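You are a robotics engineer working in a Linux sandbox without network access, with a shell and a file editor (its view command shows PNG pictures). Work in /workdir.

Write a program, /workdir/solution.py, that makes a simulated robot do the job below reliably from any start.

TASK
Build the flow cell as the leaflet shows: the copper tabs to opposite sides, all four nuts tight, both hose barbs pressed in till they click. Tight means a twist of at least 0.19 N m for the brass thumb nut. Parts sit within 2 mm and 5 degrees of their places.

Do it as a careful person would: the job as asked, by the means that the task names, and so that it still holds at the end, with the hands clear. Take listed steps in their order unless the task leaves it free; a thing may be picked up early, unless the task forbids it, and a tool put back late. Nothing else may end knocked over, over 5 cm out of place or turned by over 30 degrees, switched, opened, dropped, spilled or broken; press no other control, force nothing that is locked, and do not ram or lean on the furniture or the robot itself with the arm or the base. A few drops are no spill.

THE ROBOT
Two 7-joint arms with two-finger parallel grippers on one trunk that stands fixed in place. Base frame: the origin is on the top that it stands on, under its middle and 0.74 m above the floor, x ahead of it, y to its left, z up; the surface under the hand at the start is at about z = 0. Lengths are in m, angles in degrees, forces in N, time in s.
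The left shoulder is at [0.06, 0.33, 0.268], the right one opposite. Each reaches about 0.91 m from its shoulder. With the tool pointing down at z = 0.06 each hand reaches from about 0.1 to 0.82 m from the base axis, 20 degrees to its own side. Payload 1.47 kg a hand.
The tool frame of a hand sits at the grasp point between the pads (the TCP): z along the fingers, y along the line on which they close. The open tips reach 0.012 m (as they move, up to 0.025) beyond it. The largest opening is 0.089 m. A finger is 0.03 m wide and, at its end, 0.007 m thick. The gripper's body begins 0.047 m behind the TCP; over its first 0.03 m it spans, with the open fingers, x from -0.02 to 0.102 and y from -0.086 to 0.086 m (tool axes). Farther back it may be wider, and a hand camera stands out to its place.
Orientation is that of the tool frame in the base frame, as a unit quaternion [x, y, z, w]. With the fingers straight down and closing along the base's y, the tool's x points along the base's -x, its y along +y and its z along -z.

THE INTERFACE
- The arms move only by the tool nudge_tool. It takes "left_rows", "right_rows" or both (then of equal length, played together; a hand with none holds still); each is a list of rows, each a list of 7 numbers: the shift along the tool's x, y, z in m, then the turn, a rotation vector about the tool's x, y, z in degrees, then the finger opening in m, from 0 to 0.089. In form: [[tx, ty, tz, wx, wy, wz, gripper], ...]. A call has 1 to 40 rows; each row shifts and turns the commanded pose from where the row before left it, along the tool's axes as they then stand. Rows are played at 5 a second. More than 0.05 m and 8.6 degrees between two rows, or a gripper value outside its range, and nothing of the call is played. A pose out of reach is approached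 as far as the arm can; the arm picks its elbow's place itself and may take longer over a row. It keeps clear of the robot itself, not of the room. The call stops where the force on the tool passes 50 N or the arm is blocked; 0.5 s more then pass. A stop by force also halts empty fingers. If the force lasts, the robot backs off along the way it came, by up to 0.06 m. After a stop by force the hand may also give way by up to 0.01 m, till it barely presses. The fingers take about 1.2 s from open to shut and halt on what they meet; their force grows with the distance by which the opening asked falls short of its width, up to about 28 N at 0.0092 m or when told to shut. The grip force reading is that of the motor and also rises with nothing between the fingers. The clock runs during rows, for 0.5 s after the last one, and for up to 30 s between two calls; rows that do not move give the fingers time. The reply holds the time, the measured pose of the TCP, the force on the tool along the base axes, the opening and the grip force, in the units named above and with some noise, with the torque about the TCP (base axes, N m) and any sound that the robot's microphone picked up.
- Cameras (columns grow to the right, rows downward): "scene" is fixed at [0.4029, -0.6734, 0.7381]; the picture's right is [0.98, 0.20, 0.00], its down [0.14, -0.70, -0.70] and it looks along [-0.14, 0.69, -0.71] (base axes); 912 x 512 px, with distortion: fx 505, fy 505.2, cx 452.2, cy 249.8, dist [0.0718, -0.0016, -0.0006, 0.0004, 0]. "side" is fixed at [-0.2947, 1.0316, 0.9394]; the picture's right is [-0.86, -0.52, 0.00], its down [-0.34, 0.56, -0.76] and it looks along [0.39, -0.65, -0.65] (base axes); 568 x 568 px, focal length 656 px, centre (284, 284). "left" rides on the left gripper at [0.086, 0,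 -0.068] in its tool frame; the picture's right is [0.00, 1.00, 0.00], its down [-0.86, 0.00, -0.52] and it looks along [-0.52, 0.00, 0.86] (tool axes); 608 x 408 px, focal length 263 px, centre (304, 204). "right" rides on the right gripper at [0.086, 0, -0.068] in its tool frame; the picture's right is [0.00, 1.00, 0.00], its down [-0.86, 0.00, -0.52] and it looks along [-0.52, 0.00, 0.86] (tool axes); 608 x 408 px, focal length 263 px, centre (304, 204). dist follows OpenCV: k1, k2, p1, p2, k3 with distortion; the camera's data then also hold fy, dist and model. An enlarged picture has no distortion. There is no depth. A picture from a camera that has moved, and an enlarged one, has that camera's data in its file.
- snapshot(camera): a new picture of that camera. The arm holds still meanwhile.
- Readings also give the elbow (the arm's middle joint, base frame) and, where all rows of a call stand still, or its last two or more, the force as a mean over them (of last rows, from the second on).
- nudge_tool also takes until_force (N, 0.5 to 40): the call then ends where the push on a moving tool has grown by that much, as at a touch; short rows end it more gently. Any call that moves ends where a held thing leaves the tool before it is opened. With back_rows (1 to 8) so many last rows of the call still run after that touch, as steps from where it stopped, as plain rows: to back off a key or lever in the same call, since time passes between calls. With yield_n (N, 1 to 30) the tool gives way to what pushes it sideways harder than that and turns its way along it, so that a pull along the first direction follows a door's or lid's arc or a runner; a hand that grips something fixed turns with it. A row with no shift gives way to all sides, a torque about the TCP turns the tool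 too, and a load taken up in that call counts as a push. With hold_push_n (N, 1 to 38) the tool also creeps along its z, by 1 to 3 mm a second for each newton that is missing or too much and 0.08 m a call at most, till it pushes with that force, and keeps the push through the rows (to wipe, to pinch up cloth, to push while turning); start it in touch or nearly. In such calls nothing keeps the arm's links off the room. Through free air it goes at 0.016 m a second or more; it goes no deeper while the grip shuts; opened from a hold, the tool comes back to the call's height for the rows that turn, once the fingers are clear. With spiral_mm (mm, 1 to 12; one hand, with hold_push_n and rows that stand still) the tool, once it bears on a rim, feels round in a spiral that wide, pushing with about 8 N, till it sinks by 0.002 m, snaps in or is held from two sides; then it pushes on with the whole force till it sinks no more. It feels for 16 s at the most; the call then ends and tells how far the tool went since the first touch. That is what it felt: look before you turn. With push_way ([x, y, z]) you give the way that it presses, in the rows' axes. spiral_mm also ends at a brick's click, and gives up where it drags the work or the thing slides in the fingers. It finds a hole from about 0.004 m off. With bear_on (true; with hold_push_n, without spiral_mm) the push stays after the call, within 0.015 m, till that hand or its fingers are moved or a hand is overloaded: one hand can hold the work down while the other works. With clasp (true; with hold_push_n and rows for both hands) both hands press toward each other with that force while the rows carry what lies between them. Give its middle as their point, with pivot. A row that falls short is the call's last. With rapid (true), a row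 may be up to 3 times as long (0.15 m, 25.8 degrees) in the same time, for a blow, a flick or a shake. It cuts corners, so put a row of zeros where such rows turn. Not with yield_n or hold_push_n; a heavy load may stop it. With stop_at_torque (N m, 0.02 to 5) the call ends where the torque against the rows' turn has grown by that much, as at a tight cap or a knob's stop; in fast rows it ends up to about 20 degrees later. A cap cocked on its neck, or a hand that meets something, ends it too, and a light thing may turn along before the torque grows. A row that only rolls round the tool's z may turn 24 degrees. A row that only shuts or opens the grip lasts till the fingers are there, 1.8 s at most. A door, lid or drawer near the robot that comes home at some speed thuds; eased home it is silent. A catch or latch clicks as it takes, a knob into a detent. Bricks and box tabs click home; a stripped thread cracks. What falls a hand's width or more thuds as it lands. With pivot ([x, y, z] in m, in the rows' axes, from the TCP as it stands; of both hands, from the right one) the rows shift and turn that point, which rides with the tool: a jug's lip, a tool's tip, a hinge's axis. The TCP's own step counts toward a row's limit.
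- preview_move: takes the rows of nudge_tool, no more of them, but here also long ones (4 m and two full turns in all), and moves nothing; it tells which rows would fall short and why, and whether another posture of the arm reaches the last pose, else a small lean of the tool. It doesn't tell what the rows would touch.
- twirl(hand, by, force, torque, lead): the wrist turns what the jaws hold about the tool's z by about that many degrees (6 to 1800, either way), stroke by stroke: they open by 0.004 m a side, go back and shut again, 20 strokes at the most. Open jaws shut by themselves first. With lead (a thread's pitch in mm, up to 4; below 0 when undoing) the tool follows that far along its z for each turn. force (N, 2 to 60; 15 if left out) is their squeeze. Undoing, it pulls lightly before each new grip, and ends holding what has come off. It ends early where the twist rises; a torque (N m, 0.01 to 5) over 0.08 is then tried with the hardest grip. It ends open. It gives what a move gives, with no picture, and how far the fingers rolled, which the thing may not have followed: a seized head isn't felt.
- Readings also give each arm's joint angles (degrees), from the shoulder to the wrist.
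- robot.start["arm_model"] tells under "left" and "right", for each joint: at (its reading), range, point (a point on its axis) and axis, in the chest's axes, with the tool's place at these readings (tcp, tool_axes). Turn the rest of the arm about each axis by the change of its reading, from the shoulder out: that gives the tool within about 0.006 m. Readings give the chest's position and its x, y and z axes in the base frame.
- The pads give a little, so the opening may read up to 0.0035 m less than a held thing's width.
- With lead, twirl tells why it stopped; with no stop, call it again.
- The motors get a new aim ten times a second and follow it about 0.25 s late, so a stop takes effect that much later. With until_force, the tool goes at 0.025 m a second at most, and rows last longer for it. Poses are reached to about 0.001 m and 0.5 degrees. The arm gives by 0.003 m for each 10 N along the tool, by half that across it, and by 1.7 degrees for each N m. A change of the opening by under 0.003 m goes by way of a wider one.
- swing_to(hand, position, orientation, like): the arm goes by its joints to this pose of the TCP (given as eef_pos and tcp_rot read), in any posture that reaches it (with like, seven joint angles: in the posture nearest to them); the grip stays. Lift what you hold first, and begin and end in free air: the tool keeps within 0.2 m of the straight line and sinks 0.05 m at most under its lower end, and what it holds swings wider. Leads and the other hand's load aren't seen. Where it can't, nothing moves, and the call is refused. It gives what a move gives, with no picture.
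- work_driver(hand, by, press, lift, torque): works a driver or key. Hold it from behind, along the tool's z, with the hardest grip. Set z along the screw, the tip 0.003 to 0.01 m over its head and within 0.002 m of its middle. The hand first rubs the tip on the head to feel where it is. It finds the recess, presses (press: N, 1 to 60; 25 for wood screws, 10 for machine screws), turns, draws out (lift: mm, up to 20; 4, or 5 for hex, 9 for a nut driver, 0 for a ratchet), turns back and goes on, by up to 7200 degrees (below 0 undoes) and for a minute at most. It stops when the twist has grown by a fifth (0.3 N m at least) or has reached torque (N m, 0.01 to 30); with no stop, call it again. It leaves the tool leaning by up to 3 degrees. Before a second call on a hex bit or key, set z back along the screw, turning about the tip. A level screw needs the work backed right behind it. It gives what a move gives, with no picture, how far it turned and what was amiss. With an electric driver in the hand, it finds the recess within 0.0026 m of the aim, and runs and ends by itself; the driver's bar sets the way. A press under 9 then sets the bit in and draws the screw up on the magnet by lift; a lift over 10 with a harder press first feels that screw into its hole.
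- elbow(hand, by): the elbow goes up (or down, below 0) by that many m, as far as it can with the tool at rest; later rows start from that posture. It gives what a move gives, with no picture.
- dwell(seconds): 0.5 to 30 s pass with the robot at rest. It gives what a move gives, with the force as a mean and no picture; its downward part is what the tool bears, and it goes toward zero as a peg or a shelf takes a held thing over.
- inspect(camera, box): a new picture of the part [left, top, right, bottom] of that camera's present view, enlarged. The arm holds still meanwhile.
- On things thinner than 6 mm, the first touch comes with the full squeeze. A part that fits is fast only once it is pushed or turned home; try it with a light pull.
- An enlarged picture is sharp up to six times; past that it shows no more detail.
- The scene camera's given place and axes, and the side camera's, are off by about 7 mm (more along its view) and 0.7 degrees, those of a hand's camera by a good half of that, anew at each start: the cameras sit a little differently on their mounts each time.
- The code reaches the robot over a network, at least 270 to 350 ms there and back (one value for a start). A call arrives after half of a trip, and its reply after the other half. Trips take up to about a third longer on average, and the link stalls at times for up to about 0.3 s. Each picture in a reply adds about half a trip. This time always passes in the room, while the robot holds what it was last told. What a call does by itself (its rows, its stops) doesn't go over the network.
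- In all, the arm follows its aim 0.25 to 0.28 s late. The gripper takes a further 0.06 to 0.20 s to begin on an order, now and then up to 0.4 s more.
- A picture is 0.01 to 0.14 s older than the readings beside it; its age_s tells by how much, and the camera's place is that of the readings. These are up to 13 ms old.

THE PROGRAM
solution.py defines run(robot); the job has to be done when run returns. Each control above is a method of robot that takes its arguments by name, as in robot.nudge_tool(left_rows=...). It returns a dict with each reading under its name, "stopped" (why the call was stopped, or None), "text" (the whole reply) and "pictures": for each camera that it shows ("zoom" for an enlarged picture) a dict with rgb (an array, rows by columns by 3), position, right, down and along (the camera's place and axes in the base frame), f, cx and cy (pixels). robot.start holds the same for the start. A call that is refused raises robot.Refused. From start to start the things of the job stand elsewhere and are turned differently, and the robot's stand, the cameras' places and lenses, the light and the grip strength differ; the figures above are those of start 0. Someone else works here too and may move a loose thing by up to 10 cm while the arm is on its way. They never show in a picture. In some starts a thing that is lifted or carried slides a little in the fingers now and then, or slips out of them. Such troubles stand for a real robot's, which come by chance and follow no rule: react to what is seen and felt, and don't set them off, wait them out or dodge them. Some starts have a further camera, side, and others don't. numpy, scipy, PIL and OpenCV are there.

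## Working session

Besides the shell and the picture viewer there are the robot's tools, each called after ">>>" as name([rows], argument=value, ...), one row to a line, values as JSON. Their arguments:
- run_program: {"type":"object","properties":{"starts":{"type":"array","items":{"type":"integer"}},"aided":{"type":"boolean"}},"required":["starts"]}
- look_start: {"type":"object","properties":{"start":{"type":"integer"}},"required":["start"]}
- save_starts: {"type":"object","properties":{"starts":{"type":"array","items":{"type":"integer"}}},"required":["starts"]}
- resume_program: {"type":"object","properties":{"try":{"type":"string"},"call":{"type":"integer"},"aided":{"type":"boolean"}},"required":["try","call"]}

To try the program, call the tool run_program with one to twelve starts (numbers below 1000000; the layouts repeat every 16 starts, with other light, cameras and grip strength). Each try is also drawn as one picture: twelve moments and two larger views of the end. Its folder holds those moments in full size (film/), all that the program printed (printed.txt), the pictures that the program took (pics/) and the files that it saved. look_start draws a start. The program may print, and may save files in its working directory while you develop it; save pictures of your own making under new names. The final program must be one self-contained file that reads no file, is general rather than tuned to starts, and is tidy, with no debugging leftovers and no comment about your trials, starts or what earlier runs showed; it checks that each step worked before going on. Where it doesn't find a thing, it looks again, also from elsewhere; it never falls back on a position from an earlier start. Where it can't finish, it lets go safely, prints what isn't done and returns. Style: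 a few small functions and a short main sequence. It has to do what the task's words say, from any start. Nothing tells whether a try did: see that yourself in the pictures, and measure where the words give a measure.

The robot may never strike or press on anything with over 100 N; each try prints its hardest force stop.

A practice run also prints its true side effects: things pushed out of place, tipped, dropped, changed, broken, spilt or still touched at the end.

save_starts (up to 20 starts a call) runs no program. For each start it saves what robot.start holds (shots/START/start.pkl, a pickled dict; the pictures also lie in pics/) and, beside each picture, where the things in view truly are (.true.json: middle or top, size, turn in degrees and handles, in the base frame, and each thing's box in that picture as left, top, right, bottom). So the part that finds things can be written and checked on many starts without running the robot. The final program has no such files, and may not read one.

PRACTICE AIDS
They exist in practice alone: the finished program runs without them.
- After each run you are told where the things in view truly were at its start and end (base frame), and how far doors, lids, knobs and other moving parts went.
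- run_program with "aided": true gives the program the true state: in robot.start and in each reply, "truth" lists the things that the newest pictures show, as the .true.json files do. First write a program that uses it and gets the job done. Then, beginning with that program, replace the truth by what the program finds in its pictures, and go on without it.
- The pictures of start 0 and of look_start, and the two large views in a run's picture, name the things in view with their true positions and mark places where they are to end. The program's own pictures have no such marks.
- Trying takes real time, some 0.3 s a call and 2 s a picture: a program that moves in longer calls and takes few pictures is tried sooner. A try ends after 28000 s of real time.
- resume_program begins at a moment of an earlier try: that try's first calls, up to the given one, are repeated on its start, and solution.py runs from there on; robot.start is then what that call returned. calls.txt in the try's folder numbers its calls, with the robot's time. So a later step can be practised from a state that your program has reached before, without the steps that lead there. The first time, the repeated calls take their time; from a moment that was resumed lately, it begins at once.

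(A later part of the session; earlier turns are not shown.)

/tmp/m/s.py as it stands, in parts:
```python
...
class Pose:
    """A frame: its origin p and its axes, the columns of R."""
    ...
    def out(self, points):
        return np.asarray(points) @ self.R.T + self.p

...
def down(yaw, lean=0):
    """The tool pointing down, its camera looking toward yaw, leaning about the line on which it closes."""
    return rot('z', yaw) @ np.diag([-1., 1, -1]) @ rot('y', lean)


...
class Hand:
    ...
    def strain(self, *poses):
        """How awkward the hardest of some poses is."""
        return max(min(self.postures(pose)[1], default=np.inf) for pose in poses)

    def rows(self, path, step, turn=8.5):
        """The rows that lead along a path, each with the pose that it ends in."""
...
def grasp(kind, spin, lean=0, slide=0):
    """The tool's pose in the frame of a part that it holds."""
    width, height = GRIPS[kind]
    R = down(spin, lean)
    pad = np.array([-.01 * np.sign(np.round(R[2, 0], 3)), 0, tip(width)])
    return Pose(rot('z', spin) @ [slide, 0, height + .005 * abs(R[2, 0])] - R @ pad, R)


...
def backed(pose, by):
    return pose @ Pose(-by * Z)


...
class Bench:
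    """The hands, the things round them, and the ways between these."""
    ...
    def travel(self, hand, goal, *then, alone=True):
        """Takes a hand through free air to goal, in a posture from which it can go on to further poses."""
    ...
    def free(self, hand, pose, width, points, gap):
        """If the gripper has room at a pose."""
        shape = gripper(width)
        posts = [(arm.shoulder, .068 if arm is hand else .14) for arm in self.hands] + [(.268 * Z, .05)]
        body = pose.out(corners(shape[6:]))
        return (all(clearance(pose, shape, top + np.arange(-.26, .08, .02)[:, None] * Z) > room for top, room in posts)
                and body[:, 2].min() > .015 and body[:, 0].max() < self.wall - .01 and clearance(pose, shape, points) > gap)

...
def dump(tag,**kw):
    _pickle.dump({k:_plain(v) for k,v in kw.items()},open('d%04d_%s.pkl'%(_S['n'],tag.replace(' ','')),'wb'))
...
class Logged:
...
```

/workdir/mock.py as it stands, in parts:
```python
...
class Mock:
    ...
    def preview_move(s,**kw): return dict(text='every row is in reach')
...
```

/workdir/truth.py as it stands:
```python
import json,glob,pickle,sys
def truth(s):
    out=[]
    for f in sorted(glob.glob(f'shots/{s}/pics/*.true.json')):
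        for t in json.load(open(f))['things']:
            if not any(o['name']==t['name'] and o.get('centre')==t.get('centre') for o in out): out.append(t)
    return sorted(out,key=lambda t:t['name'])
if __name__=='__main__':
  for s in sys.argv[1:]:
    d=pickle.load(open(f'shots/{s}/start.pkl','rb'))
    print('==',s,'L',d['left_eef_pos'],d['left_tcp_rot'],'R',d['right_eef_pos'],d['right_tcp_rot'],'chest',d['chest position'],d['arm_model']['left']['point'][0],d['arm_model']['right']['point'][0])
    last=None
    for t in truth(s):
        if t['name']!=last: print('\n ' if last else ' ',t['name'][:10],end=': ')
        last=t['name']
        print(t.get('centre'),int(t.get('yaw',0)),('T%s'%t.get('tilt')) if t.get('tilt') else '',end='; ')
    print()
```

```bash
cd /workdir && sed -n 301,560p src/f_*.py; cat src/g_*.py; cat S.sh L.sh; cat x2.py
```

```text
    """Takes the load up, and off the studs if it is among them."""
    hand = bench.busy
    hand.shift(hand.aim + .01 * Z, step=.005)
    points = (hand.pose @ bench.held).out(corners(SOLIDS[bench.load.kind]))
    if bench.base.gap(points).min() < .01:
        hand.shift(hand.aim + max(.01, .112 - points[:, 2].min()) * Z, step=.015)
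    else:
        hand.shift(backed(hand.aim, .03))


def release(bench, height=0):
    """Lets go of the load and takes the hand up."""
    hand, thing = bench.busy, bench.load
    thing.pose, thing.snags, bench.load = hand.pose @ bench.held, np.zeros((0, 3)), None
    hand.set_grip(bench.grip.width + .007)
    hand.shift(backed(hand.aim, .014), step=.005)
    hand.shift(hand.aim + max(.04, height - hand.aim.p[2]) * Z)


def laying(bench, place, yaw, limit):
    """The tool's pose that has the load on the bench top, as level as it gets with the tool tilted by limit at most."""
    R, kind = rot('z', yaw) @ bench.held.R.T, bench.load.kind
    R = turned(unit(np.cross(R[:, 2], -Z)) * max(np.arccos(np.clip(-R[2, 2], -1, 1)) - np.radians(limit), 0)) @ R
    lowest = np.r_[bench.held.out(skin(kind)[0] + middle(kind)), corners(fingers(bench.grip.width))] @ R[2]
    return Pose(place - [*R[:2] @ bench.held.out(middle(kind)), lowest.min()], R)


def set_down(bench):
    """Puts the load on a vacant piece of the bench, near the base."""
    lift(bench)
    hand, thing, places, points = bench.busy, bench.load, bench.vacant, bench.obstacles(bench.load)
    for other in bench.things(thing):
        places = places[other.gap(places) > .06]
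    cost = np.linalg.norm(places - bench.base.pose.p, axis=1) + .5 * np.linalg.norm(places - hand.pose.p, axis=1)
    cost += 3 * sum(np.maximum(.28 - np.linalg.norm((places - arm.shoulder)[:, :2], axis=1), 0) for arm in bench.hands)
    cost += 3 * np.maximum(.22 - places[:, 0], 0) + 3 * np.maximum(places[:, 0] - bench.base.pose.p[0] - .12, 0)
    for limit in LEANS:
        tools = [(5 * cost[i], laying(bench, places[i], yaw, limit)) for i in np.argsort(cost)[:40:2] for yaw in range(0, 360, 30)]
        for effort, tool in by_cost([(far + bench.effort(hand, tool, bench.grip.width, points), tool) for far, tool in tools])[:15:5]:
            note('set down', effort, tool)  #D
            if effort < np.inf and bench.load:
                with suppress(Refusal):
                    bench.travel(hand, tool + .04 * Z, tool)
                    lower(hand, tool + -.003 * Z)
                    return release(bench)
    raise Trouble('there is no room to put it down')


def tool_for(bench, seat, height):
    """The tool's pose that has the load over its seat at some height."""
    return bench.base.pose @ Pose([*seat.p[:2], height], seat.R) @ bench.held.inverse()


def load_height(bench):
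    return (bench.busy.pose @ bench.held).p[2]


def firm(bench):
    """If the load still sits in the fingers as it was gripped, by their opening."""
    return abs(bench.busy.width - bench.grip.width) < .002


def line_up(bench):
    """Measures how the load sits in the fingers, and the cell under it."""
    hand, thing = bench.busy, bench.load
    thing.pose = hand.pose @ bench.held
    if hand.width < bench.grip.width - .006 or not sight_cell(bench, hand, thing):
        raise Trouble('it is no longer well held')
    bench.held = hand.pose.inverse() @ thing.pose


def enter(bench, seat, entry):
    """Brings the load over its pins or its hole, lines it up by sight and feels it in."""
    hand, drift = bench.busy, np.zeros(3)
    lift(bench)
    bench.travel(hand, tool_for(bench, seat, .112), tool_for(bench, seat, seat.p[2]))
    line_up(bench)
    for radius in (.0025, .003, .004):
        if hand.move(tool_for(bench, seat, entry + .006), step=.01, until_force=6) and load_height(bench) > entry + .008:
            raise Trouble('something is in the way')
        line_up(bench)
        goal = tool_for(bench, seat, entry - .005)
        hand.shift(goal + .008 * Z)
        hand.move(goal, step=.001, until_force=8)
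        note('entry', bench.base.pose.inverse() @ hand.pose @ bench.held)  #D
        for _ in range(2):
            if entry - .003 <= load_height(bench) < entry + .003 and firm(bench):
                hand.rub(goal + -drift, radius)
                drift += .8 * (hand.pose.p - goal.p) * [1, 1, 0]
                note('rubbed', bench.base.pose.inverse() @ hand.pose @ bench.held)  #D
        if load_height(bench) < entry - .003:
            return bench.move_base(bench.base.pose + (hand.pose.p - goal.p))
    raise Trouble('it does not go in')


def settle(bench, seat):
    """Lowers the load to its seat by touch, presses a barb in, works a plate down, and lets go; tells if it clicked."""
    hand, thing, height = bench.busy, bench.load, seat.p[2]
    if load_height(bench) > height + .009:
        hand.move(tool_for(bench, seat, height + .005), step=.003, until_force=10)
    for force in (8, 14, 22, 30) if thing.kind == 'barb' else (5,):
        hand.move(tool_for(bench, seat, height - .002 - force / 2500), step=.001, until_force=force)
        clicked = hand.clicked
        if clicked:
            break
    note('seated', bench.base.pose.inverse() @ hand.pose @ bench.held, hand.clicked)  #D
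    stuck = thing.kind not in ('washer', 'barb') and load_height(bench) > height + .0035 and firm(bench)
    if stuck or thing.kind == 'end plate':
        hand.rub(tool_for(bench, seat, max(height - .0025, load_height(bench) - .005)), .003, 2.2 * (thing.kind not in ROUND))
        hand.move(tool_for(bench, seat, height - .003), step=.001, until_force=5)
        note('reseated', bench.base.pose.inverse() @ hand.pose @ bench.held)  #D
    if load_height(bench) > height + .005 and thing.kind != 'washer' and firm(bench):
        raise Trouble('it does not go down')
    release(bench, .15)
    thing.pose = bench.base.pose @ seat
    return clicked


def excess(bench, thing, seat):
    """How far a measured thing stands above its seat at its worst corner; infinitely, if it is not over it."""
    pose, points = bench.base.pose.inverse() @ thing.pose, corners(SOLIDS[thing.kind][:1])
    turn = abs(wrap(pose.yaw - seat.yaw))
    turn = 0 if thing.kind in ROUND else turn if thing.kind == 'collector' else min(turn, 180 - turn)
    over = apart(pose, seat) < .0025 and pose.R[2, 2] > .996 and turn < 4 and pose.p[2] > seat.p[2] - .003
    return (pose.out(points) - seat.out(points))[:, 2].max() if over else np.inf


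def in_place(bench, thing, seat):
    slack = .001 + .0002 * len(thing.holders) if thing.kind == 'end plate' else .0028
    note('excess', excess(bench, thing, seat) * 1e3)  #D
    return excess(bench, thing, seat) < slack


def recover(bench):
    """After a mishap: puts down what is still held, and gets the hand clear."""
    hand, thing = bench.busy, bench.load
    if thing:
        with suppress(Trouble):
            hand.set_grip(hand.grip)
            if hand.holding:
                return set_down(bench)
    if bench.load:
        with suppress(Trouble):
            hand.set_grip(hand.grip)
            if hand.holding:
                lower(hand, hand.aim + -load_height(bench) * Z)
            release(bench)
        bench.load, thing.dropped, thing.pose = None, True, Pose([*thing.pose.p[:2], .035], rot('z', thing.pose.yaw))
    elif hand.pose.p[2] < .13:
        with suppress(Trouble):
            hand.shift(backed(hand.aim, .03), step=.01)
            hand.shift(hand.aim + .03 * Z)


def persist(bench, what, step, *arguments):
    """Repeats a step till it has worked; after a mishap near the base, which may have slid, it finds that again."""
    for _ in range(16):
        try:
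            return step(bench, *arguments)
        except Trouble as trouble:
            print(f'{what}: {trouble}')
            note('TROUBLE', what, trouble)  #D
            near = bench.base.gap(bench.busy.pose.p) < .05
            recover(bench)
            if near:
                with suppress(Trouble):
                    follow_base(bench)
    raise Trouble(f'{what} did not work')


def uncover(bench, thing):
    """Lays a graphite plate flat on the bench if it lies on other things; tells if it did."""
    if thing in bench.loose:
        measure(bench, thing)
        if thing.pose.tilt > 5 or thing.pose.p[2] > .005:
            take(bench, thing)
            set_down(bench)
            return True


def pick(bench, kind):
    """A loose part of some kind, first one that lies on top of others; looks round if none is known."""
    if not any(thing.kind == kind for thing in bench.loose):
        list_parts(bench, survey(bench))
    things = [thing for thing in bench.loose if thing.kind == kind]
    if not things:
        raise Trouble('none is in sight')
    return max(things, key=lambda thing: (thing.dropped, bench.base.gap(thing.middle) < .01, thing.pose.p[2] > .023))


def install(bench, kind, seat, entry):
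    """Fetches a part and puts it in its place."""
    thing = pick(bench, kind)
    note('====', kind, thing.pose)  #D
    measure(bench, thing, bench.base.pose @ seat)
    if kind == 'barb' or not in_place(bench, thing, seat):
        entered = seat.p[2] + excess(bench, thing, seat) < entry - .003
        take(bench, thing, bench.base.pose @ seat)
        effort, pose = bench.delivery(bench.busy, thing, bench.held, bench.base.pose @ seat)
        if not bench.grip.final or effort == np.inf:
            raise Trouble('it has to be gripped anew')
        facing = bench.base.pose.inverse() @ (Pose(pose.p, rot('z', thing.pose.yaw)) if entered else pose)
        if not entered:
            enter(bench, facing, entry)
        if not settle(bench, facing) and kind == 'barb' and not entered:
            raise Trouble('it has not clicked')
        if not (locate if kind == 'end plate' else sight_cell)(bench, bench.busy, thing) or not in_place(bench, thing, seat):
            raise Trouble('it is not seen in its place')
    thing.pose = bench.base.pose @ seat
    bench.loose.remove(thing)
    bench.wanted.remove(kind)
    bench.built.append(thing)


def nut_grip(bench, nut):
    """The hand and its tool's pose that turn a nut most easily."""
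    ways, points = [], bench.obstacles(nut)
    for hand in bench.able:
        tools = [nut.pose @ grasp('nut', spin) for spin in range(0, 360, 30)]
        strains = [min(hand.strain(tool), 6) for tool in tools]
        ways += [(strain + 2 * np.mean(strains) + .5 * (hand is not bench.busy), hand, tool)
                 for strain, tool in zip(strains, tools) if bench.free(hand, tool + .002 * Z, .036, points, 0)]
    if not ways:
        raise Trouble('no hand gets at it')
    return by_cost(ways)[0][1:]


def screw(bench, nut, torque):
    """Turns a nut down till its twist reaches torque; tells how far it turned."""
    hand, tool = nut_grip(bench, nut)
    hand.grip, rolled, place = .036, 0, bench.base.pose.into(nut.pose.p)
    bench.travel(hand, tool + .03 * Z, tool)
    if sight_cell(bench, hand, nut) and abs(nut.pose.p[2] - place[2]) > .002:
        place[2] = np.clip(nut.pose.p[2], NUT_DOWN, NUT_UP)
    for _ in range(5):
        nut.pose = bench.base.pose @ Pose(place)
        if lower(hand, Pose((nut.pose @ grasp('nut', 0)).p, down(hand.pose.yaw + 180))) > .003:
            raise Trouble('the fingers do not get round it')
        reply = hand.call('twirl', hand=hand.name, by=1500, lead=1, force=15, torque=torque)
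        hand.grip, rolled = .036, rolled + reply['fingers rolled']
        place[2] = nut.pose.p[2] = max(place[2] - reply['fingers rolled'] / 360e3, NUT_DOWN)
        if 'twist' in str(reply['stopped']) and place[2] < NUT_DOWN + .0035:
            hand.shift(hand.aim + .01 * Z, step=.005)
            hand.shift(hand.aim + .025 * Z)
            return rolled
    raise Trouble('it does not go down')
# ---------------------------------------------------------------- the job

def seat(height, place=(0, 0), yaw=0):
    return Pose(np.array([*place, height]) / 1000, rot('z', yaw))


PLATES = [('collector', seat(19), .069), ('graphite', seat(22), .069), ('gasket', seat(34), .069),
          ('membrane', seat(36.5), .069), ('gasket', seat(40.5), .069), ('graphite', seat(43), .069),
          ('collector', seat(55, yaw=180), .069), ('insulator', seat(58), .069), ('end plate', seat(63), .0945)]
WASHERS = [('washer', seat(75, stud), .0945) for stud in STUDS]
NUTS = [('nut', seat(1000 * NUT_UP, stud), .0945) for stud in STUDS]
BARBS = [('barb', seat(80.5, port), .089) for port in PORTS]
SNUG, TIGHT = .08, .26


def prepare(bench):
    """Finds the base and the parts, and takes the graphite plates off what they may cover."""
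    list_parts(bench, find_base(bench))
    plates = [thing for thing in bench.loose if thing.kind == 'graphite']
    if any([persist(bench, 'uncovering the parts', uncover, plate) for plate in plates]):
        list_parts(bench, survey(bench))


def tighten(bench):
    """Runs the nuts down, then tightens them crosswise till none turns any more."""
    nuts = [thing for thing in bench.built if thing.kind == 'nut']
    for torque in (SNUG, TIGHT, TIGHT, TIGHT):
        if max([persist(bench, 'turning a nut', screw, nut, torque) for nut in nuts]) < 90 and torque == TIGHT:
            break


def put_in(bench, parts):
    for part in parts:
        persist(bench, f'putting in the {part[0]}', install, *part)


def run(robot):
    robot = Logged(robot)  #D
    bench, tight = Bench(robot), False
    bench.wanted = [kind for kind, _, _ in PLATES + WASHERS + NUTS + BARBS]
    try:
        prepare(bench)
        put_in(bench, PLATES + WASHERS + NUTS)
        tighten(bench)
        tight = True
        put_in(bench, BARBS)
        print('The flow cell is built.')
    except Trouble as trouble:
        print(f'Stopped: {trouble}. Not put in: {", ".join(bench.wanted)}.' + ' The nuts are not tight.' * (not tight))
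    for hand in bench.hands:
        with suppress(Trouble):
            bench.park(hand)
# S.sh DIR FROM TO : only the decisions
awk -v a=$2 -v b=$3 '$1>=a && $1<=b' runs/$1/log.txt | grep -E "^[0-9]+ [0-9]+s (====|measured|plan|early|TROUBLE|set down|drag|entry|rubbed|seated|reseated|excess|followed|preview|${4:-xxx})" | sed -E 's/ [0-9]+s / /; s/putting in the [a-z]+ (plate )?//; s/\.[0-9]( |\))/\1/g; s/ would fall short: row [0-9, ]*//' | cut -c1-${W:-200}
# L.sh DIR FROM TO [regex to drop] : compact log between two call numbers
awk -v a=$2 -v b=$3 '$1>=a && $1<=b' $1/log.txt | grep -v -E "${4:-^$}" | grep -v -E "^[0-9]+ [0-9]+s twirl " | sed -E "s/^([0-9]+) [0-9]+s +/\1 /; s/'stopped': 'stopped in row ([0-9]+)[^,]*FORCE'.*/STOP\1/; s/the twist at the wrist rose to the torque asked for/TWIST/; s/'by': 1500, 'lead': 1, 'force': 15, //; s/'until_force': /uf/; s/ would fall short: row [0-9, ]*//; s/ \(1 is at the shoulder\)//; s/ J +(\{|$)/ \1/; s/  +/ /g" | cut -c1-${W:-170}
_rng=np.random.default_rng(int(_time.time()*1000)%2**31)
_P={'collector':.3,'graphite':.15,'gasket':.1,'membrane':.15,'insulator':.1,'end plate':.05,'washer':.1,'nut':.7,'barb':1}
_enter=enter
def enter(bench,seat,entry):
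    thing,hand=bench.load,bench.busy
    n=getattr(thing,'tested',0);thing.tested=n+1
    if _rng.random()<(_P[thing.kind] if n==0 and bench.surveys<4 else 0):
        lift(bench)
        route=bench.way(hand,tool_for(bench,seat,.112));route=route[:_rng.integers(1,len(route)+1)]
        if not hand.hindrance(*route[::4],route[-1]):
            rows=hand.rows(route+[route[-1]],.045)[:40];hand.grip=bench.grip.width+.02
            for row,_ in rows[-4:]: row[6]=hand.grip
            hand.call('nudge_tool',rows[-1][1],**{hand.name+'_rows':[r for r,_ in rows]})
            raise Trouble('TEST drop')
    return _enter(bench,seat,entry)
```

```bash
cd /workdir && ls runs | tail -30; echo ---026; sh S.sh 026_start41 0 2000 | grep -n -i -A8 "==== washer" | head -80
```

```text
025_start17
025_start21
025_start22
025_start23
025_start24
025_start25
025_start26
025_start28
025_start29
025_start30
025_start31
025_start4
026_start32
026_start33
026_start34
026_start35
026_start36
026_start37
026_start38
026_start40
026_start41
026_start44
026_start45
026_start47
027_start33
027_start35
027_start37
027_start38
027_start41
027_start44
---026
116:587 ==== washer (462 -47 0 y0 t0)
117-595 measured [[(467 -45 -2 y-178 t43) 0.253 barb] [(463 -47 -0 y-179 t0) 0.991 washer]]
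118-595 excess inf
119-595 plan left 1.500 (-2 2 29 y135 t15) 0.016 True (465 -50 28 y-44 t15)
120-601 early 0.150
121-606 TROUBLE TEST drop
122-617 followed (259 330 0 y90 t0) [[(259 330 0 y90 t0) 0.450] [(260 331 -0 y89 t0) 0.805] [(260 331 -0 y89 t0) 0.804] [(260 331 -0 y89 t0) 0.806] [(260 331 -0 y89 t0) 0.804] [(321 334 0 y95 t0) 0.202] [
123:617 ==== washer (301 238 35 y-53 t0)
124-626 preview right hand(row 3: joint 1 at its end (1 is at the shoulder); short by 0.001 m and 3 degrees; another posture of the arm reaches the last pose)
125-635 measured [[(297 191 -8 y26 t18) 0.410 barb] [(301 194 0 y-155 t0) 1.000 washer]]
126-635 excess inf
127-635 plan left 1.500 (2 -2 29 y-45 t15) 0.016 True (298 195 29 y159 t15)
128-643 early -0.285
129-655 entry (51 32 90 y80 t0)
130-657 seated (51 33 75 y80 t0) False
131-661 excess 2.037
132:661 ==== washer (370 -162 0 y0 t0)
133-671 measured [[(366 -166 -9 y33 t12) 0.341 barb] [(369 -164 0 y138 t0) 0.972 washer]]
134-671 excess inf
135-671 plan right 0.000 (0 0 26 y-75 t0) 0.016 True (369 -164 26 y63 t0)
136-677 early 0.847
137-687 entry (-52 -33 89 y-59 t0)
138-689 seated (-51 -32 75 y-59 t0) False
139-693 excess 0.261
140:693 ==== washer (362 370 0 y0 t0)
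141-704 measured [[(358 372 -10 y-23 t16) 0.130 barb] [(362 371 -0 y-117 t0) 0.972 washer]]
142-704 excess inf
143-704 plan left 1.500 (1 -2 29 y120 t15) 0.016 True (359 371 28 y2 t15)
144-710 early 0.332
145-720 entry (52 -32 94 y-60 t0)
146-721 rubbed (51 -35 90 y-60 t0)
147-723 seated (51 -33 74 y-60 t0) False
148-727 excess 1.128
149:727 ==== washer (130 400 0 y0 t0)
150-735 measured [[(129 400 -10 y38 t8) 0.317 barb] [(130 401 -0 y151 t0) 0.991 washer]]
151-735 excess inf
152-735 plan left 3.000 (1 -3 30 y-60 t30) 0.016 False (130 405 30 y91 t30)
153-736 preview left hand(row 6: the arm would meet the robot's body; short by 0.024 m and 0 degrees; no clear posture reaches the last pose from here; it does with the tool turned by [-1.0, 26.0, -15.0] 
154-736 plan left 3.000 (1 -3 30 y-60 t30) 0.016 False (130 405 30 y91 t30)
155-737 preview left hand(row 6: the arm would meet the robot's body; short by 0.024 m and 0 degrees; no clear posture reaches the last pose from here; it does with the tool turned by [-1.0, 26.0, -15.0] 
156-737 plan left 3.000 (1 -3 30 y-60 t30) 0.016 False (130 405 30 y91 t30)
157-738 preview left hand(row 6: the arm would meet the robot's body; short by 0.024 m and 0 degrees; no clear posture reaches the last pose from here; it does with the tool turned by [-1.0, 26.0, -15.0] 
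--
164:746 ==== washer (130 401 -0 y151 t0)
165-754 measured [[(124 395 -8 y43 t40) 0.180 barb] [(130 401 0 y-44 t0) 0.981 washer]]
166-754 excess inf
167-754 TROUBLE it had to be pulled free
168:754 ==== washer (130 401 0 y-44 t0)
169-762 measured [[(130 399 -10 y74 t5) 0.268 barb] [(130 401 -0 y-42 t0) 0.991 washer]]
170-762 excess inf
171-762 plan left 3.000 (-2 2 30 y135 t30) 0.016 False (130 405 29 y92 t30)
172-763 preview left hand(row 6: the arm would meet the robot's body; short by 0.029 m and 0 degrees; no clear posture reaches the last pose from here)
173-763 plan left 3.000 (-2 2 30 y135 t30) 0.016 False (130 405 29 y92 t30)
174-764 preview left hand(row 6: the arm would meet the robot's body; short by 0.029 m and 0 degrees; no clear posture reaches the last pose from here)
175-764 plan left 3.000 (-2 2 30 y135 t30) 0.016 False (130 405 29 y92 t30)
176-765 preview left hand(row 6: the arm would meet the robot's body; short by 0.029 m and 0 degrees; no clear posture reaches the last pose from here)
--
183:773 ==== washer (130 401 -0 y-42 t0)
184-781 measured [[(128 407 0 y-138 t48) 0.283 barb] [(130 401 -0 y131 t0) 0.981 washer]]
185-781 excess inf
186-781 TROUBLE it had to be pulled free
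187:781 ==== washer (130 401 -0 y131 t0)
188-789 measured [[(123 398 8 y-144 t60) 0.283 barb] [(130 401 -0 y-41 t0) 0.981 washer]]
189-789 excess inf
190-789 plan left 3.000 (-2 2 30 y135 t30) 0.016 False (130 405 29 y93 t30)
191-790 preview left hand(row 6: the arm would meet the robot's body; short by 0.028 m and 0 degrees; no clear posture reaches the last pose from here)
192-790 plan left 3.000 (-2 2 30 y135 t30) 0.016 False (130 405 29 y93 t30)
193-791 preview left hand(row 6: the arm would meet the robot's body; short by 0.028 m and 0 degrees; no clear posture reaches the last pose from here)
194-791 plan left 3.000 (-2 2 30 y135 t30) 0.016 False (130 405 29 y93 t30)
195-792 preview left hand(row 6: the arm would meet the robot's body; short by 0.028 m and 0 degrees; no clear posture reaches the last pose from here)
--
202:800 ==== washer (130 401 -0 y-41 t0)
203-808 measured [[(129 394 -11 y91 t28) 0.153 barb] [(130 401 -0 y-32 t0) 0.972 washer]]
204-808 excess inf
205-808 TROUBLE it had to be pulled free
206:808 ==== washer (130 401 -0 y-32 t0)
207-816 measured [[(130 400 -10 y55 t6) 0.277 barb] [(130 401 -0 y-31 t0) 0.991 washer]]
208-816 excess inf
209-816 plan left 3.000 (-1 3 30 y120 t30) 0.016 False (130 405 29 y88 t30)
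210-817 preview left hand(row 6: the arm would meet the robot's body; short by 0.021 m and 0 degrees; no clear posture reaches the last pose from here; it does with the tool turned by [1.0, 26.0, -15.0] d
```

```bash
cd /workdir && sh S.sh 027_start41 0 2000 | grep -n -i -A200 "==== washer" | head -90 | cut -c1-330
```

```text
91:480 ==== washer (465 -47 0 y0 t0)
92-488 measured [[(469 -50 1 y153 t17) 0.206 barb] [(463 -47 0 y129 t0) 0.991 washer]]
93-488 excess inf
94-488 plan left 1.500 (-3 0 29 y180 t15) 0.016 True (465 -50 29 y-50 t15)
95-494 early 0.226
96-504 entry (52 32 91 y-140 t0)
97-505 rubbed (52 33 90 y-140 t0)
98-507 seated (52 32 74 y-140 t0) False
99-511 excess -2.696
100:511 ==== washer (362 372 0 y0 t0)
101-519 measured [[(362 364 0 y71 t20) 0.181 barb] [(362 371 0 y-95 t0) 1.000 washer]]
102-519 excess inf
103-519 plan left 1.500 (0 -3 29 y105 t15) 0.016 True (359 371 29 y9 t15)
104-525 early -0.941
105-535 entry (-54 -34 95 y20 t0)
106-536 rubbed (-51 -33 89 y20 t0)
107-538 seated (-52 -33 74 y20 t0) False
108-542 excess 1.656
109:542 ==== washer (370 -162 0 y0 t0)
110-550 measured [[(371 -157 1 y-117 t16) 0.186 barb] [(369 -163 0 y-64 t0) 0.991 washer]]
111-550 excess inf
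112-550 plan left 0.000 (0 0 26 y-75 t0) 0.016 True (369 -163 26 y-139 t0)
113-556 early 0.917
114-566 entry (53 -35 95 y20 t0)
115-567 rubbed (51 -32 91 y19 t0)
116-569 seated (52 -32 74 y20 t0) False
117-573 excess 1.050
118:573 ==== washer (130 400 0 y0 t0)
119-581 measured [[(132 407 0 y-148 t22) 0.235 barb] [(130 401 0 y-14 t0) 0.991 washer]]
120-581 excess inf
121-581 plan left 3.000 (-1 3 30 y105 t30) 0.016 False (130 404 30 y90 t30)
122-582 preview left hand(row 5: the arm would meet the robot's body; short by 0.024 m and 0 degrees; no clear posture reaches the last pose from here; it does with the tool turned by [0.0, 26.0, -15.0] d
123-582 plan left 3.000 (-1 3 30 y105 t30) 0.016 False (130 404 30 y90 t30)
124-583 preview left hand(row 5: the arm would meet the robot's body; short by 0.024 m and 0 degrees; no clear posture reaches the last pose from here; it does with the tool turned by [0.0, 26.0, -15.0] d
125-583 plan left 3.000 (-1 3 30 y105 t30) 0.016 False (130 404 30 y90 t30)
126-584 preview left hand(row 5: the arm would meet the robot's body; short by 0.024 m and 0 degrees; no clear posture reaches the last pose from here; it does with the tool turned by [0.0, 26.0, -15.0] d
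127-584 plan left 3.000 (-1 3 30 y105 t30) 0.016 False (130 404 30 y90 t30)
128-585 preview left hand(row 5: the arm would meet the robot's body; short by 0.024 m and 0 degrees; no clear posture reaches the last pose from here; it does with the tool turned by [0.0, 26.0, -15.0] d
129-585 plan left 3.000 (-1 3 30 y105 t30) 0.016 False (130 404 30 y90 t30)
130-586 preview left hand(row 5: the arm would meet the robot's body; short by 0.024 m and 0 degrees; no clear posture reaches the last pose from here; it does with the tool turned by [0.0, 26.0, -15.0] d
131-586 TROUBLE no hand gets at it where it lies
132:586 ==== washer (130 401 0 y-14 t0)
133-594 measured [[(126 393 -13 y64 t32) 0.184 barb] [(130 401 0 y-122 t0) 0.963 washer]]
134-594 excess inf
135-594 plan left 3.000 (-3 -1 30 y-150 t30) 0.016 False (130 405 30 y87 t30)
136-595 preview left hand(row 6: the arm would meet the robot's body; short by 0.019 m and 0 degrees; no clear posture reaches the last pose from here; it does with the tool turned by [1.0, 26.0, -15.0] d
137-595 plan left 5.713 (-17 -0 26 y0 t60) 0.015 False (140 416 26 y-122 t60)
138-601 early 0.769
139-603 TROUBLE the fingers missed it
140:605 ==== washer (130 401 0 y-122 t0)
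141-618 measured [[(129 400 -1 y-129 t18) 0.234 barb] [(127 396 0 y-109 t0) 0.953 washer]]
142-618 excess inf
143-618 plan left 5.713 (-17 -0 26 y0 t60) 0.015 False (132 412 26 y-109 t60)
144-628 early -0.089
145-630 TROUBLE the fingers missed it
146:632 ==== washer (127 396 0 y-109 t0)
147-642 preview left hand(row 5: the arm would meet the robot's body; short by 0.01 m and 31 degrees; another posture of the arm reaches the last pose)
148-649 measured [[(272 391 27 y-11 t12) 0.427 barb] [(275 394 35 y-89 t51) 0.741 washer]]
149-657 measured [[(131 375 12 y118 t71) 0.324 barb] [(119 379 0 y-29 t0) 0.907 washer]]
150-657 excess inf
151-657 TROUBLE no hand gets at it where it lies
152-663 followed (260 329 0 y90 t0) [[(260 329 0 y90 t0) 0.450] [(260 330 0 y90 t0) 0.683] [(260 330 0 y90 t0) 0.684] [(260 330 0 y90 t0) 0.685] [(260 330 0 y90 t0) 0.684] [(321 324 0 y83 t0) 0.160] [(324
153:663 ==== washer (119 379 0 y-29 t0)
154-675 measured [[(139 362 5 y143 t43) 0.468 barb] [(132 370 12 y-179 t28) 0.710 washer]]
155-679 measured [[(106 381 1 y-37 t55) 0.358 barb] [(119 379 0 y15 t0) 0.679 washer]]
156-683 measured [[(108 370 24 y-138 t53) 0.365 barb] [(119 379 -0 y20 t0) 0.702 washer]]
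157-683 excess inf
158-683 TROUBLE no hand gets at it where it lies
159-689 followed (260 330 0 y90 t0) [[(260 330 0 y90 t0) 0.450] [(260 330 -0 y90 t0) 0.780] [(260 330 -0 y90 t0) 0.780] [(260 330 -0 y90 t0) 0.780] [(260 330 -0 y90 t0) 0.781] [(323 325 -0 y85 t0) 0.151] 
160:689 ==== washer (119 379 -0 y20 t0)
161-701 measured [[(255 258 6 y-39 t18) 0.306 barb] [(263 246 18 y90 t70) 0.607 washer]]
162-705 measured [[(271 247 15 y-15 t72) 0.319 barb] [(267 243 14 y90 t71) 0.516 washer]]
163-709 measured [[(259 253 8 y92 t43) 0.317 barb] [(261 248 11 y90 t47) 0.532 washer]]
164-709 TROUBLE it is not where it seemed to be
165:753 ==== washer (195 -702 13 y0 t0)
166-753 TROUBLE it is not where it seemed to be
167:797 ==== washer (142 -705 0 y0 t0)
168-797 TROUBLE it is not where it seemed to be
169:841 ==== washer (565 517 13 y0 t0)
170-851 measured [[(547 552 0 y72 t41) 0.299 barb] [(554 570 6 y-94 t63) 0.467 washer]]
171-855 measured [[(561 543 99 y-36 t87) 0.329 barb] [(545 563 94 y-2 t35) 0.507 washer]]
172-859 measured [[(550 522 48 y173 t47) 0.480 barb] [(568 511 18 y115 t71) 0.438 washer]]
173-859 TROUBLE what was taken for it is a barb
174:903 ==== washer (675 -475 13 y0 t0)
175-903 TROUBLE it is not where it seemed to be
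176:947 ==== washer (702 -655 13 y0 t0)
177-947 TROUBLE it is not where it seemed to be
178:991 ==== washer (565 517 13 y0 t0)
179-1001 measured [[(548 550 0 y78 t45) 0.303 barb] [(544 561 13 y-21 t66) 0.417 washer]]
180-1005 measured [[(663 519 15 y110 t82) 0.420 barb] [(672 508 10 y149 t36) 0.381 washer]]
```

```bash
cd /workdir && ls -d runs/*start9 runs/*start25 runs/*start41; for d in $(ls -d runs/*start9 runs/*start25 runs/*start41); do echo $d; tail -2 $d/printed.txt | cut -c1-200; done; sh S.sh 025_start25 0 2000 | grep -A8 "==== washer" | tail -30 | cut -c1-250; python3 truth.py 9 | head -40
```

```text
runs/005_start9
runs/021_start9
runs/023_start9
runs/025_start25
runs/026_start41
runs/027_start41
runs/005_start9
swing right [ 0.322 -0.068  0.342] 23.8 [ 45. -41.   0. 142.   0.  54.   0.] [44.0, -41.2, 0.8, 142.2, 0.7, 54.2, -0.6] None
real 29.95501399040222
runs/021_start9
runs/023_start9
putting in the barb: it does not go in
The flow cell is built.
runs/025_start25
putting in the washer: it has to be gripped anew
The flow cell is built.
runs/026_start41
putting in the nut: no hand gets at it
Stopped: putting in the nut did not work. Not put in: nut, nut, barb, barb. The nuts are not tight.
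runs/027_start41
putting in the washer: it is not where it seemed to be
Stopped: putting in the washer did not work. Not put in: washer, nut, nut, nut, nut, barb, barb. The nuts are not tight.
573 entry (-52 -33 95 y80 t0)
574 rubbed (-52 -32 89 y79 t0)
576 seated (-51 -32 85 y79 t0) False
578 reseated (-51 -32 79 y80 t0)
--
582 ==== washer (367 -162 0 y0 t0)
591 measured [[(368 -163 0 y166 t0) 0.963 washer] [(361 -163 -10 y-13 t29) 0.385 barb]]
591 excess inf
591 plan left 0.000 (0 0 26 y180 t0) 0.016 True (368 -163 26 y-13 t0)
597 early 0.096
607 entry (52 -31 88 y-59 t0)
609 seated (52 -33 75 y-59 t0) False
613 excess -1.059
613 ==== washer (130 400 0 y0 t0)
621 measured [[(129 401 0 y50 t0) 0.972 washer] [(124 392 -14 y61 t33) 0.442 barb]]
621 excess inf
621 plan left 3.000 (3 1 30 y30 t30) 0.016 False (129 405 30 y80 t30)
627 early 0.042
628 TROUBLE it has to be gripped anew
631 set down 3.671 (202 -53 30 y-60 t30)
633 preview left hand(row 3: the arm would meet the robot's body; short by 0.046 m and 12 degrees; another posture of the arm reaches the last pose)
643 ==== washer (200 -51 -0 y-90 t0)
654 measured [[(200 -52 1 y116 t0) 0.748 washer] [(190 -56 -8 y30 t44) 0.381 barb]]
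654 excess inf
654 plan right 1.500 (-2 2 29 y-45 t15) 0.016 True (199 -55 30 y71 t15)
660 early 0.054
670 entry (-52 33 88 y-79 t0)
672 seated (-52 33 76 y-79 t0) False
676 excess 0.697
676 ==== nut (520 15 0 y0 t0)
== 9 L [0.3699, 0.502, 0.3347] [0.0, 1.0, 0.0, 0.0] R [0.4623, 0.022, 0.2709] [0.0, 1.0, 0.0, 0.0] chest [0.0002, -0.0001, 0.268] [0.06, 0.33, 0.0] [0.06, -0.33, 0.0]
  brass thum: [0.519, 0.014, 0.007] -129 ; [0.374, 0.276, 0.007] -89 ; [0.331, -0.003, 0.018] -134 ; 
  current co: [0.344, 0.647, 0.016] 2 ; [0.346, 0.562, 0.016] 2 ; 
  end plate: [0.223, 0.082, 0.013] -166 ; 
  gasket: [0.334, 0.477, 0.015] 2 ; [0.179, 0.477, 0.015] 22 ; 
  graphite p: [0.337, 0.475, 0.023] -53 ; [0.561, 0.668, 0.006] -100 ; 
  insulator : [0.115, 0.635, 0.017] 22 ; 
  membrane f: [0.083, 0.714, 0.016] 22 ; 
  spring was: [0.13, 0.401, 0.004] 154 ; [0.463, -0.048, 0.004] -3 ; [0.362, 0.371, 0.004] -115 ; [0.369, -0.164, 0.004] 110 ; 
```

```bash
cd /workdir && grep -E "^(582|594|595) " runs/027_start41/log.txt | cut -c1-600; cat t16.py
```

```text
582 1121s preview left hand would fall short: row 5 (row 5: the arm would meet the robot's body; short by 0.024 m and 0.0 degrees; no clear posture reaches the last pose from here; it does with the tool turned by [0.0, 26.0, -15.0] degrees about the base axes)
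582 1121s plan left 3.000 (-1.0 3.7 30.1 y105.0 t30.0) 0.016 False (130.6 404.9 30.2 y90.8 t30.0)
594 1139s measured [[(126.8 393.0 -13.7 y64.5 t32.9) 0.184 barb] [(130.7 401.3 0.3 y-122.6 t0.0) 0.963 washer]]
594 1139s excess inf
594 1139s plan left 3.000 (-3.3 -1.9 30.1 y-150.0 t30.0) 0.016 False (130.9 405.2 30.4 y87.4 t30.0)
595 1139s preview left hand would fall short: row 6 (row 6: the arm would meet the robot's body; short by 0.019 m and 0.0 degrees; no clear posture reaches the last pose from here; it does with the tool turned by [1.0, 26.0, -15.0] degrees about the base axes)
595 1139s plan left 5.713 (-17.5 -0.0 26.2 y0.0 t60.0) 0.015 False (140.2 416.1 26.5 y-122.6 t60.0)
from dev import *
from truth import truth
from mock import Mock
import sys,time
BASE={0:(.31,.08),1:(.31,.28),2:(.31,.28),3:(.31,-.12),4:(.26,.08),5:(.31,.18),10:(.31,.18),6:(.26,-.02),7:(.31,-.02),11:(.31,-.02),8:(.31,.48),15:(.31,.48),9:(.26,.33),12:(.31,-.02),13:(.31,-.02),14:(.31,.38)}
for s in map(int,sys.argv[1:]):
    b=Bench(Mock(s));b.able=b.hands;b.busy=b.hands[0];b.base=Thing('base',Pose([*BASE[s%16],0],rot('z',90)))
    vs=tinted(s) if s<16 else survey_of(f'runs/025_start{s}')
    b.wanted=['collector','graphite','gasket']*2+['membrane','insulator','end plate']+['washer','nut']*4+['barb']*2
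    list_parts(b,vs)
    T=[(K[t['name'][:5]],np.array(t['centre'])) for t in truth(s%16) if t['name'][:5] in K and t.get('centre')]
    out=[]
    for th in b.loose:
        d=min([np.linalg.norm(c[:2]-th.pose.p[:2]) for k,c in T if k==th.kind],default=0)
        tgt=b.base.pose@Pose([0,0,.04] if th.kind not in ROUND else [.052,.033,.08])
        hand,grip=b.plan(th,tgt)
        n=0
        for h in b.hands:
            pl=[]
            with suppress(Refusal):
                for i in range(4): pl.append(b.viewpoint(h,th.middle,42,.27,pl))
            n=max(n,len(pl))
        if not hand or grip.cost>3.1 or n<4 or not grip.final: out.append((th.kind,(th.pose.p*1e3).round(),'PHANTOM' if d>.025 else '',hand and hand.name,grip and round(grip.cost,1),n))
    print(s,len(b.loose),len(b.tall),out,flush=True)
```

```bash
cd /workdir && cat build.py dbg.py nt.py mock.py | head -150
```

```text
import sys,glob,re
parts=[open(f).read().rstrip('\n')+'\n' for f in sorted(glob.glob('/workdir/src/[a-z]_*.py'))]
s='\n\n'.join(parts)
if sys.argv[1:]==['final']:
    s=''.join(l for l in s.splitlines(True) if not l.rstrip().endswith('#D'))
else:
    s+='\n\n'+open('/workdir/dbg.py').read()
    for f in sys.argv[1:]: s+='\n'+open(f).read()
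compile(s,'solution.py','exec')
open('/workdir/solution.py','w').write(s)
import time as _time, pickle as _pickle, base64 as _b64
np.set_printoptions(precision=1,suppress=True,linewidth=220)
_S={'n':0,'t':0,'k':0}
def _f(x):
    if isinstance(x,Pose): return '(%.1f %.1f %.1f y%.1f t%.1f)'%(*(x.p*1e3),x.yaw,x.tilt)
    if isinstance(x,(float,np.floating)): return '%.3f'%x
    if isinstance(x,(list,tuple)): return '['+' '.join(map(_f,x))+']'
    return str(x)
def note(*a):
    with open('log.txt','a') as f: f.write('%d %.0fs '%(_S['n'],_S['t'])+' '.join(map(_f,a))+'\n')
def sketch(tag,view,things,covers=()):
    im=view.rgb.copy()
    for kind,pose in things:
        for u,v in view.project(pose.out(visible_edges(kind,pose,view,covers)[0]))+.5: im[int(v),int(u)]=(0,255,0)
    _S['k']+=1;cv2.imwrite('k%03d_%d_%s.jpg'%(_S['k'],_S['n'],tag.replace(' ','')),im[...,::-1])
def _plain(x):
    if isinstance(x,View): return ('V',cv2.imencode('.png',x.rgb)[1],_plain(x.told),_plain(x.lens.error),x.lens.tint,x.f,x.centre,_plain(x.fingers))
    if isinstance(x,Pose): return ('P',x.p,x.R)
    if isinstance(x,(list,tuple)): return [_plain(y) for y in x]
    return x
def dump(tag,**kw):
    _pickle.dump({k:_plain(v) for k,v in kw.items()},open('d%04d_%s.pkl'%(_S['n'],tag.replace(' ','')),'wb'))
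def keep(name,state):
    _pickle.dump(state,open('state_%d_%s.pkl'%(_S['n'],name),'wb'))
class Logged:
    def __init__(s,r): s._r=r;s.start=r.start;s.Refused=r.Refused
    def __getattr__(s,name):
        def call(**kw):
            _S['n']+=1
            with open('clock.txt','a') as f: f.write('%d %s %.2f %.2f %.2f\n'%(_S['n'],name,_S['t'],_time.time(),_time.process_time()))
            try: r=getattr(s._r,name)(**kw)
            except s._r.Refused as e: note('  REFUSED',name,str(e)[:300]);raise
            _S['t']=r.get('time',_S['t'])
            if r.get('truth') and name in('snapshot','inspect'):
                import json
                with open('truth.txt','a') as f: f.write(json.dumps([_S['n'],r['truth']])+'\n')
            if name in('snapshot','inspect','preview_move'): return r
            h=kw.get('hand') or ('left' if 'left_rows' in kw else 'right' if 'right_rows' in kw else _S.get('h','left'));_S['h']=h
            opts={k:v for k,v in kw.items() if k not in('left_rows','right_rows','hand','position','orientation','like')}
            extra={k:(str(v).replace('the force on the tool changed by as much as was asked','FORCE').split('; the commanded')[0] if k=='stopped' else v) for k,v in r.items() if not k.startswith(('left_','right_','chest')) and k not in('text','truth','pictures','time') and 'allow' not in k and v is not None}
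            note('   ',h[0],name[:5],len(kw.get(h+'_rows',())),opts or '',Pose(r[h+'_eef_pos'],Rotation.from_quat(r[h+'_tcp_rot']).as_matrix()),'F',np.array(r[h+'_ft_force']),'w%.1f/%.0f'%(r[h+'_gripper_width']*1e3,r[h+'_gripper_force']),'J',np.round(r[h+'_joint angles']).astype(int).tolist() if name=='swing_to' or len(kw.get(h+'_rows',()))>4 else '',extra or '',r['text'][-500:] if name=='twirl' and 0 else '')
            return r
        return call

def fixstart(robot):
    """After a resume robot.start is only a reply: add what the true start holds."""
    st=dict(robot.start);robot.start=st
    for h in('left','right'):
        r=robot._r.snapshot(camera=h);st['pictures']=dict(st.get('pictures') or {},**r['pictures'])
    if 'left_eef_pos' not in st: st.update({k:v for k,v in robot._r.dwell(seconds=.5).items() if k!='pictures'});_S['n']+=1
    st.setdefault('arm_model',{h:dict(point=[[.06,y,0]],range=[[-175.0, 175.0], [-116.0, 118.0], [-175.0, 175.0], [-3.0, 181.0], [-175.0, 175.0], [-95.0, 178.0], [-175.0, 175.0]]) for h,y in(('left',.33),('right',-.33))});_S['n']+=2
def tighten(bench): note('tighten skipped')
# kinematic stand-in for smoke tests: no physics; pictures are a flat map of the bench
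import pickle,numpy as np,sys,cv2,os
from scipy.spatial.transform import Rotation as Rot
class Mock:
    class Refused(Exception): pass
    def __init__(s,n):
        s.start=pickle.load(open(f'/workdir/shots/{n}/start.pkl','rb'));s.r={k:v for k,v in s.start.items() if k not in('pictures','arm_model')};s.r['stopped']=None;s.r['heard']='snap'
        f=f'/tmp/flat{n}.npy'
        if not os.path.exists(f):
            import dev as D
            vs=D.tinted(n);G=D.level((.35,0),(.5,1.2),.001)+.012*D.Z;a=b=0
            for v in vs: w=v.trust(G)[...,None]**4;a=a+w*D.sample(v.rgb,v.project(G));b=b+w
            np.save(f,(a/(b+1e-9)).astype('u1'))
        s.flat=np.load(f);s.m={}
        for h in('left','right'):
            p,R=s.pose(h);c=s.start['pictures'][h];s.m[h]=(R.T@(c['position']-p),R.T@np.c_[c['right'],c['down'],c['along']])
    def pose(s,h): return np.array(s.r[h+'_eef_pos']),Rot.from_quat(s.r[h+'_tcp_rot']).as_matrix()
    def nudge_tool(s,left_rows=None,right_rows=None,**kw):
        for h,rows in(('left',left_rows),('right',right_rows)):
            if not rows: continue
            assert len(rows)<=40
            p=np.array(s.r[h+'_eef_pos']);R=Rot.from_quat(s.r[h+'_tcp_rot'])
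            for r in rows:
                assert np.linalg.norm(r[:3])<=.05 and np.linalg.norm(r[3:6])<=8.6 and 0<=r[6]<=.089,r
                p=p+R.apply(r[:3]);R=R*Rot.from_rotvec(r[3:6],degrees=True)
            s.r[h+'_eef_pos']=list(p);s.r[h+'_tcp_rot']=list(R.as_quat())
            w=s.r[h+'_gripper_width'];still=not any(np.any(x[:6]) for x in rows)
            if still and r[6]<w-.015: s.r[h+'_gripper_width']=w-.01;s.hold=r[6]
            elif r[6]!=getattr(s,'hold',None): s.r[h+'_gripper_width']=r[6];s.hold=None
        return dict(s.r)
    def preview_move(s,**kw): return dict(text='every row is in reach')
    def swing_to(s,hand,position,orientation,like):
        s.r[hand+'_eef_pos']=position;s.r[hand+'_tcp_rot']=orientation;s.r[hand+'_joint angles']=like;return dict(s.r)
    def pic(s,h,box=(0,0,608,408)):
        p,R=s.pose(h);p,R=p+R@s.m[h][0],R@s.m[h][1];k=608/(box[2]-box[0]);f,cx,cy=263.4*k,(304-box[0])*k,(204-box[1])*k
        u,v=np.meshgrid(np.arange(608)+.5,np.arange(408)+.5);d=np.dstack([(u-cx)/f,(v-cy)/f,u*0+1])@R.T;q=p+d*((.012-p[2])/np.minimum(d[...,2:],-1e-3))
        rgb=cv2.remap(s.flat,np.float32((q[...,1]+1.2)*1e3),np.float32((q[...,0]+.15)*1e3),1)
        return dict(rgb=rgb,position=p,right=R[:,0],down=R[:,1],along=R[:,2],f=f,cx=cx,cy=cy)
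    def snapshot(s,camera): return dict(pictures={camera:s.pic(camera)})
    def inspect(s,camera,box): return dict(pictures={'zoom':s.pic(camera,box)})
    def twirl(s,**kw): return dict(s.r,text='',stopped='the twist',**{'fingers rolled':2400 if kw['torque']<.1 else 20})
    def dwell(s,**kw): return dict(s.r)
```

```bash
cd /workdir && cat > x3.py <<'EOF'
def run(robot):
    import json
    robot=Logged(robot);b=Bench(robot);out=[]
    for hand in b.hands:
        b.travel(hand,Pose([.3,.42 if hand.side>0 else .2,.25],down(30 if hand.side>0 else 70)))
        t0=_time.time()
        for p in ((.13,.401),(.15,.25)) if hand.side>0 else ((.13,.401),(.16,.25)):
            for lean in (0,15,30,45,-15,-30) if hand.side>0 else (0,20,-20):
                for yaw in range(0,360,15 if hand.side>0 else 30):
                    tool=Pose([*p,0])@grasp('washer',yaw,lean)
                    txt=robot.preview_move(**{hand.name+'_rows':[r for r,_ in hand.rows([backed(tool,.075),tool],1,170)]})['text']
                    out.append([hand.name,p,lean,yaw,txt,float(hand.strain(tool)),bool(b.free(hand,tool,.026,np.zeros((0,3)),0))])
                    if _time.time()-t0>400: break
        json.dump(out,open('prev.json','w'))
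EOF
python3 build.py x3.py
```

```text
(no output)
```

>>> run_program(starts=[9], aided=true)

```text
start 9: the program ran to its end; ended at 175 s after 369 calls; force stops 0; side effects: none; picture: runs/028_start9/film.png
truly, at the start (base frame, m): current collector middle [0.344, 0.647, 0.016], turned 2.0 degrees; graphite plate middle [0.337, 0.475, 0.023], turned -53.0 degrees; gasket middle [0.334, 0.477, 0.015], turned 2.0 degrees; membrane frame middle [0.083, 0.714, 0.016], turned 22.0 degrees; gasket middle [0.179, 0.477, 0.015], turned 22.0 degrees; graphite plate middle [0.561, 0.668, 0.006], turned -100.0 degrees; current collector middle [0.346, 0.562, 0.016], turned 2.0 degrees; insulator plate middle [0.115, 0.635, 0.017], turned 22.0 degrees; end plate middle [0.223, 0.082, 0.013], turned -166.0 degrees; spring washer middle [0.13, 0.401, 0.004], turned 154.0 degrees; spring washer middle [0.463, -0.048, 0.004], turned -3.0 degrees; spring washer middle [0.362, 0.371, 0.004], turned -115.0 degrees; spring washer middle [0.369, -0.164, 0.004], turned 110.0 degrees; brass thumb nut middle [0.519, 0.014, 0.007], turned -129.0 degrees; brass thumb nut middle [0.374, 0.276, 0.007], turned -89.0 degrees; brass thumb nut middle [0.331, -0.003, 0.018], turned -134.0 degrees
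truly, at the end (base frame, m): current collector middle [0.344, 0.647, 0.016], turned 2.0 degrees; graphite plate middle [0.337, 0.475, 0.023], turned -53.0 degrees; gasket middle [0.334, 0.477, 0.015], turned 2.0 degrees; membrane frame middle [0.083, 0.714, 0.016], turned 22.0 degrees; gasket middle [0.179, 0.477, 0.015], turned 22.0 degrees; graphite plate middle [0.561, 0.668, 0.006], turned -100.0 degrees; current collector middle [0.346, 0.562, 0.016], turned 2.0 degrees; insulator plate middle [0.115, 0.635, 0.017], turned 22.0 degrees; end plate middle [0.223, 0.082, 0.013], turned -166.0 degrees; spring washer middle [0.13, 0.401, 0.004], turned 154.0 degrees; spring washer middle [0.463, -0.048, 0.004], turned -3.0 degrees; spring washer middle [0.362, 0.371, 0.004], turned -115.0 degrees; brass thumb nut middle [0.519, 0.014, 0.007], turned -129.0 degrees; brass thumb nut middle [0.374, 0.276, 0.007], turned -89.0 degrees; brass thumb nut middle [0.331, -0.003, 0.018], turned -134.0 degrees; brass thumb nut middle [0.276, -0.1, 0.007], turned 53.0 degrees
```

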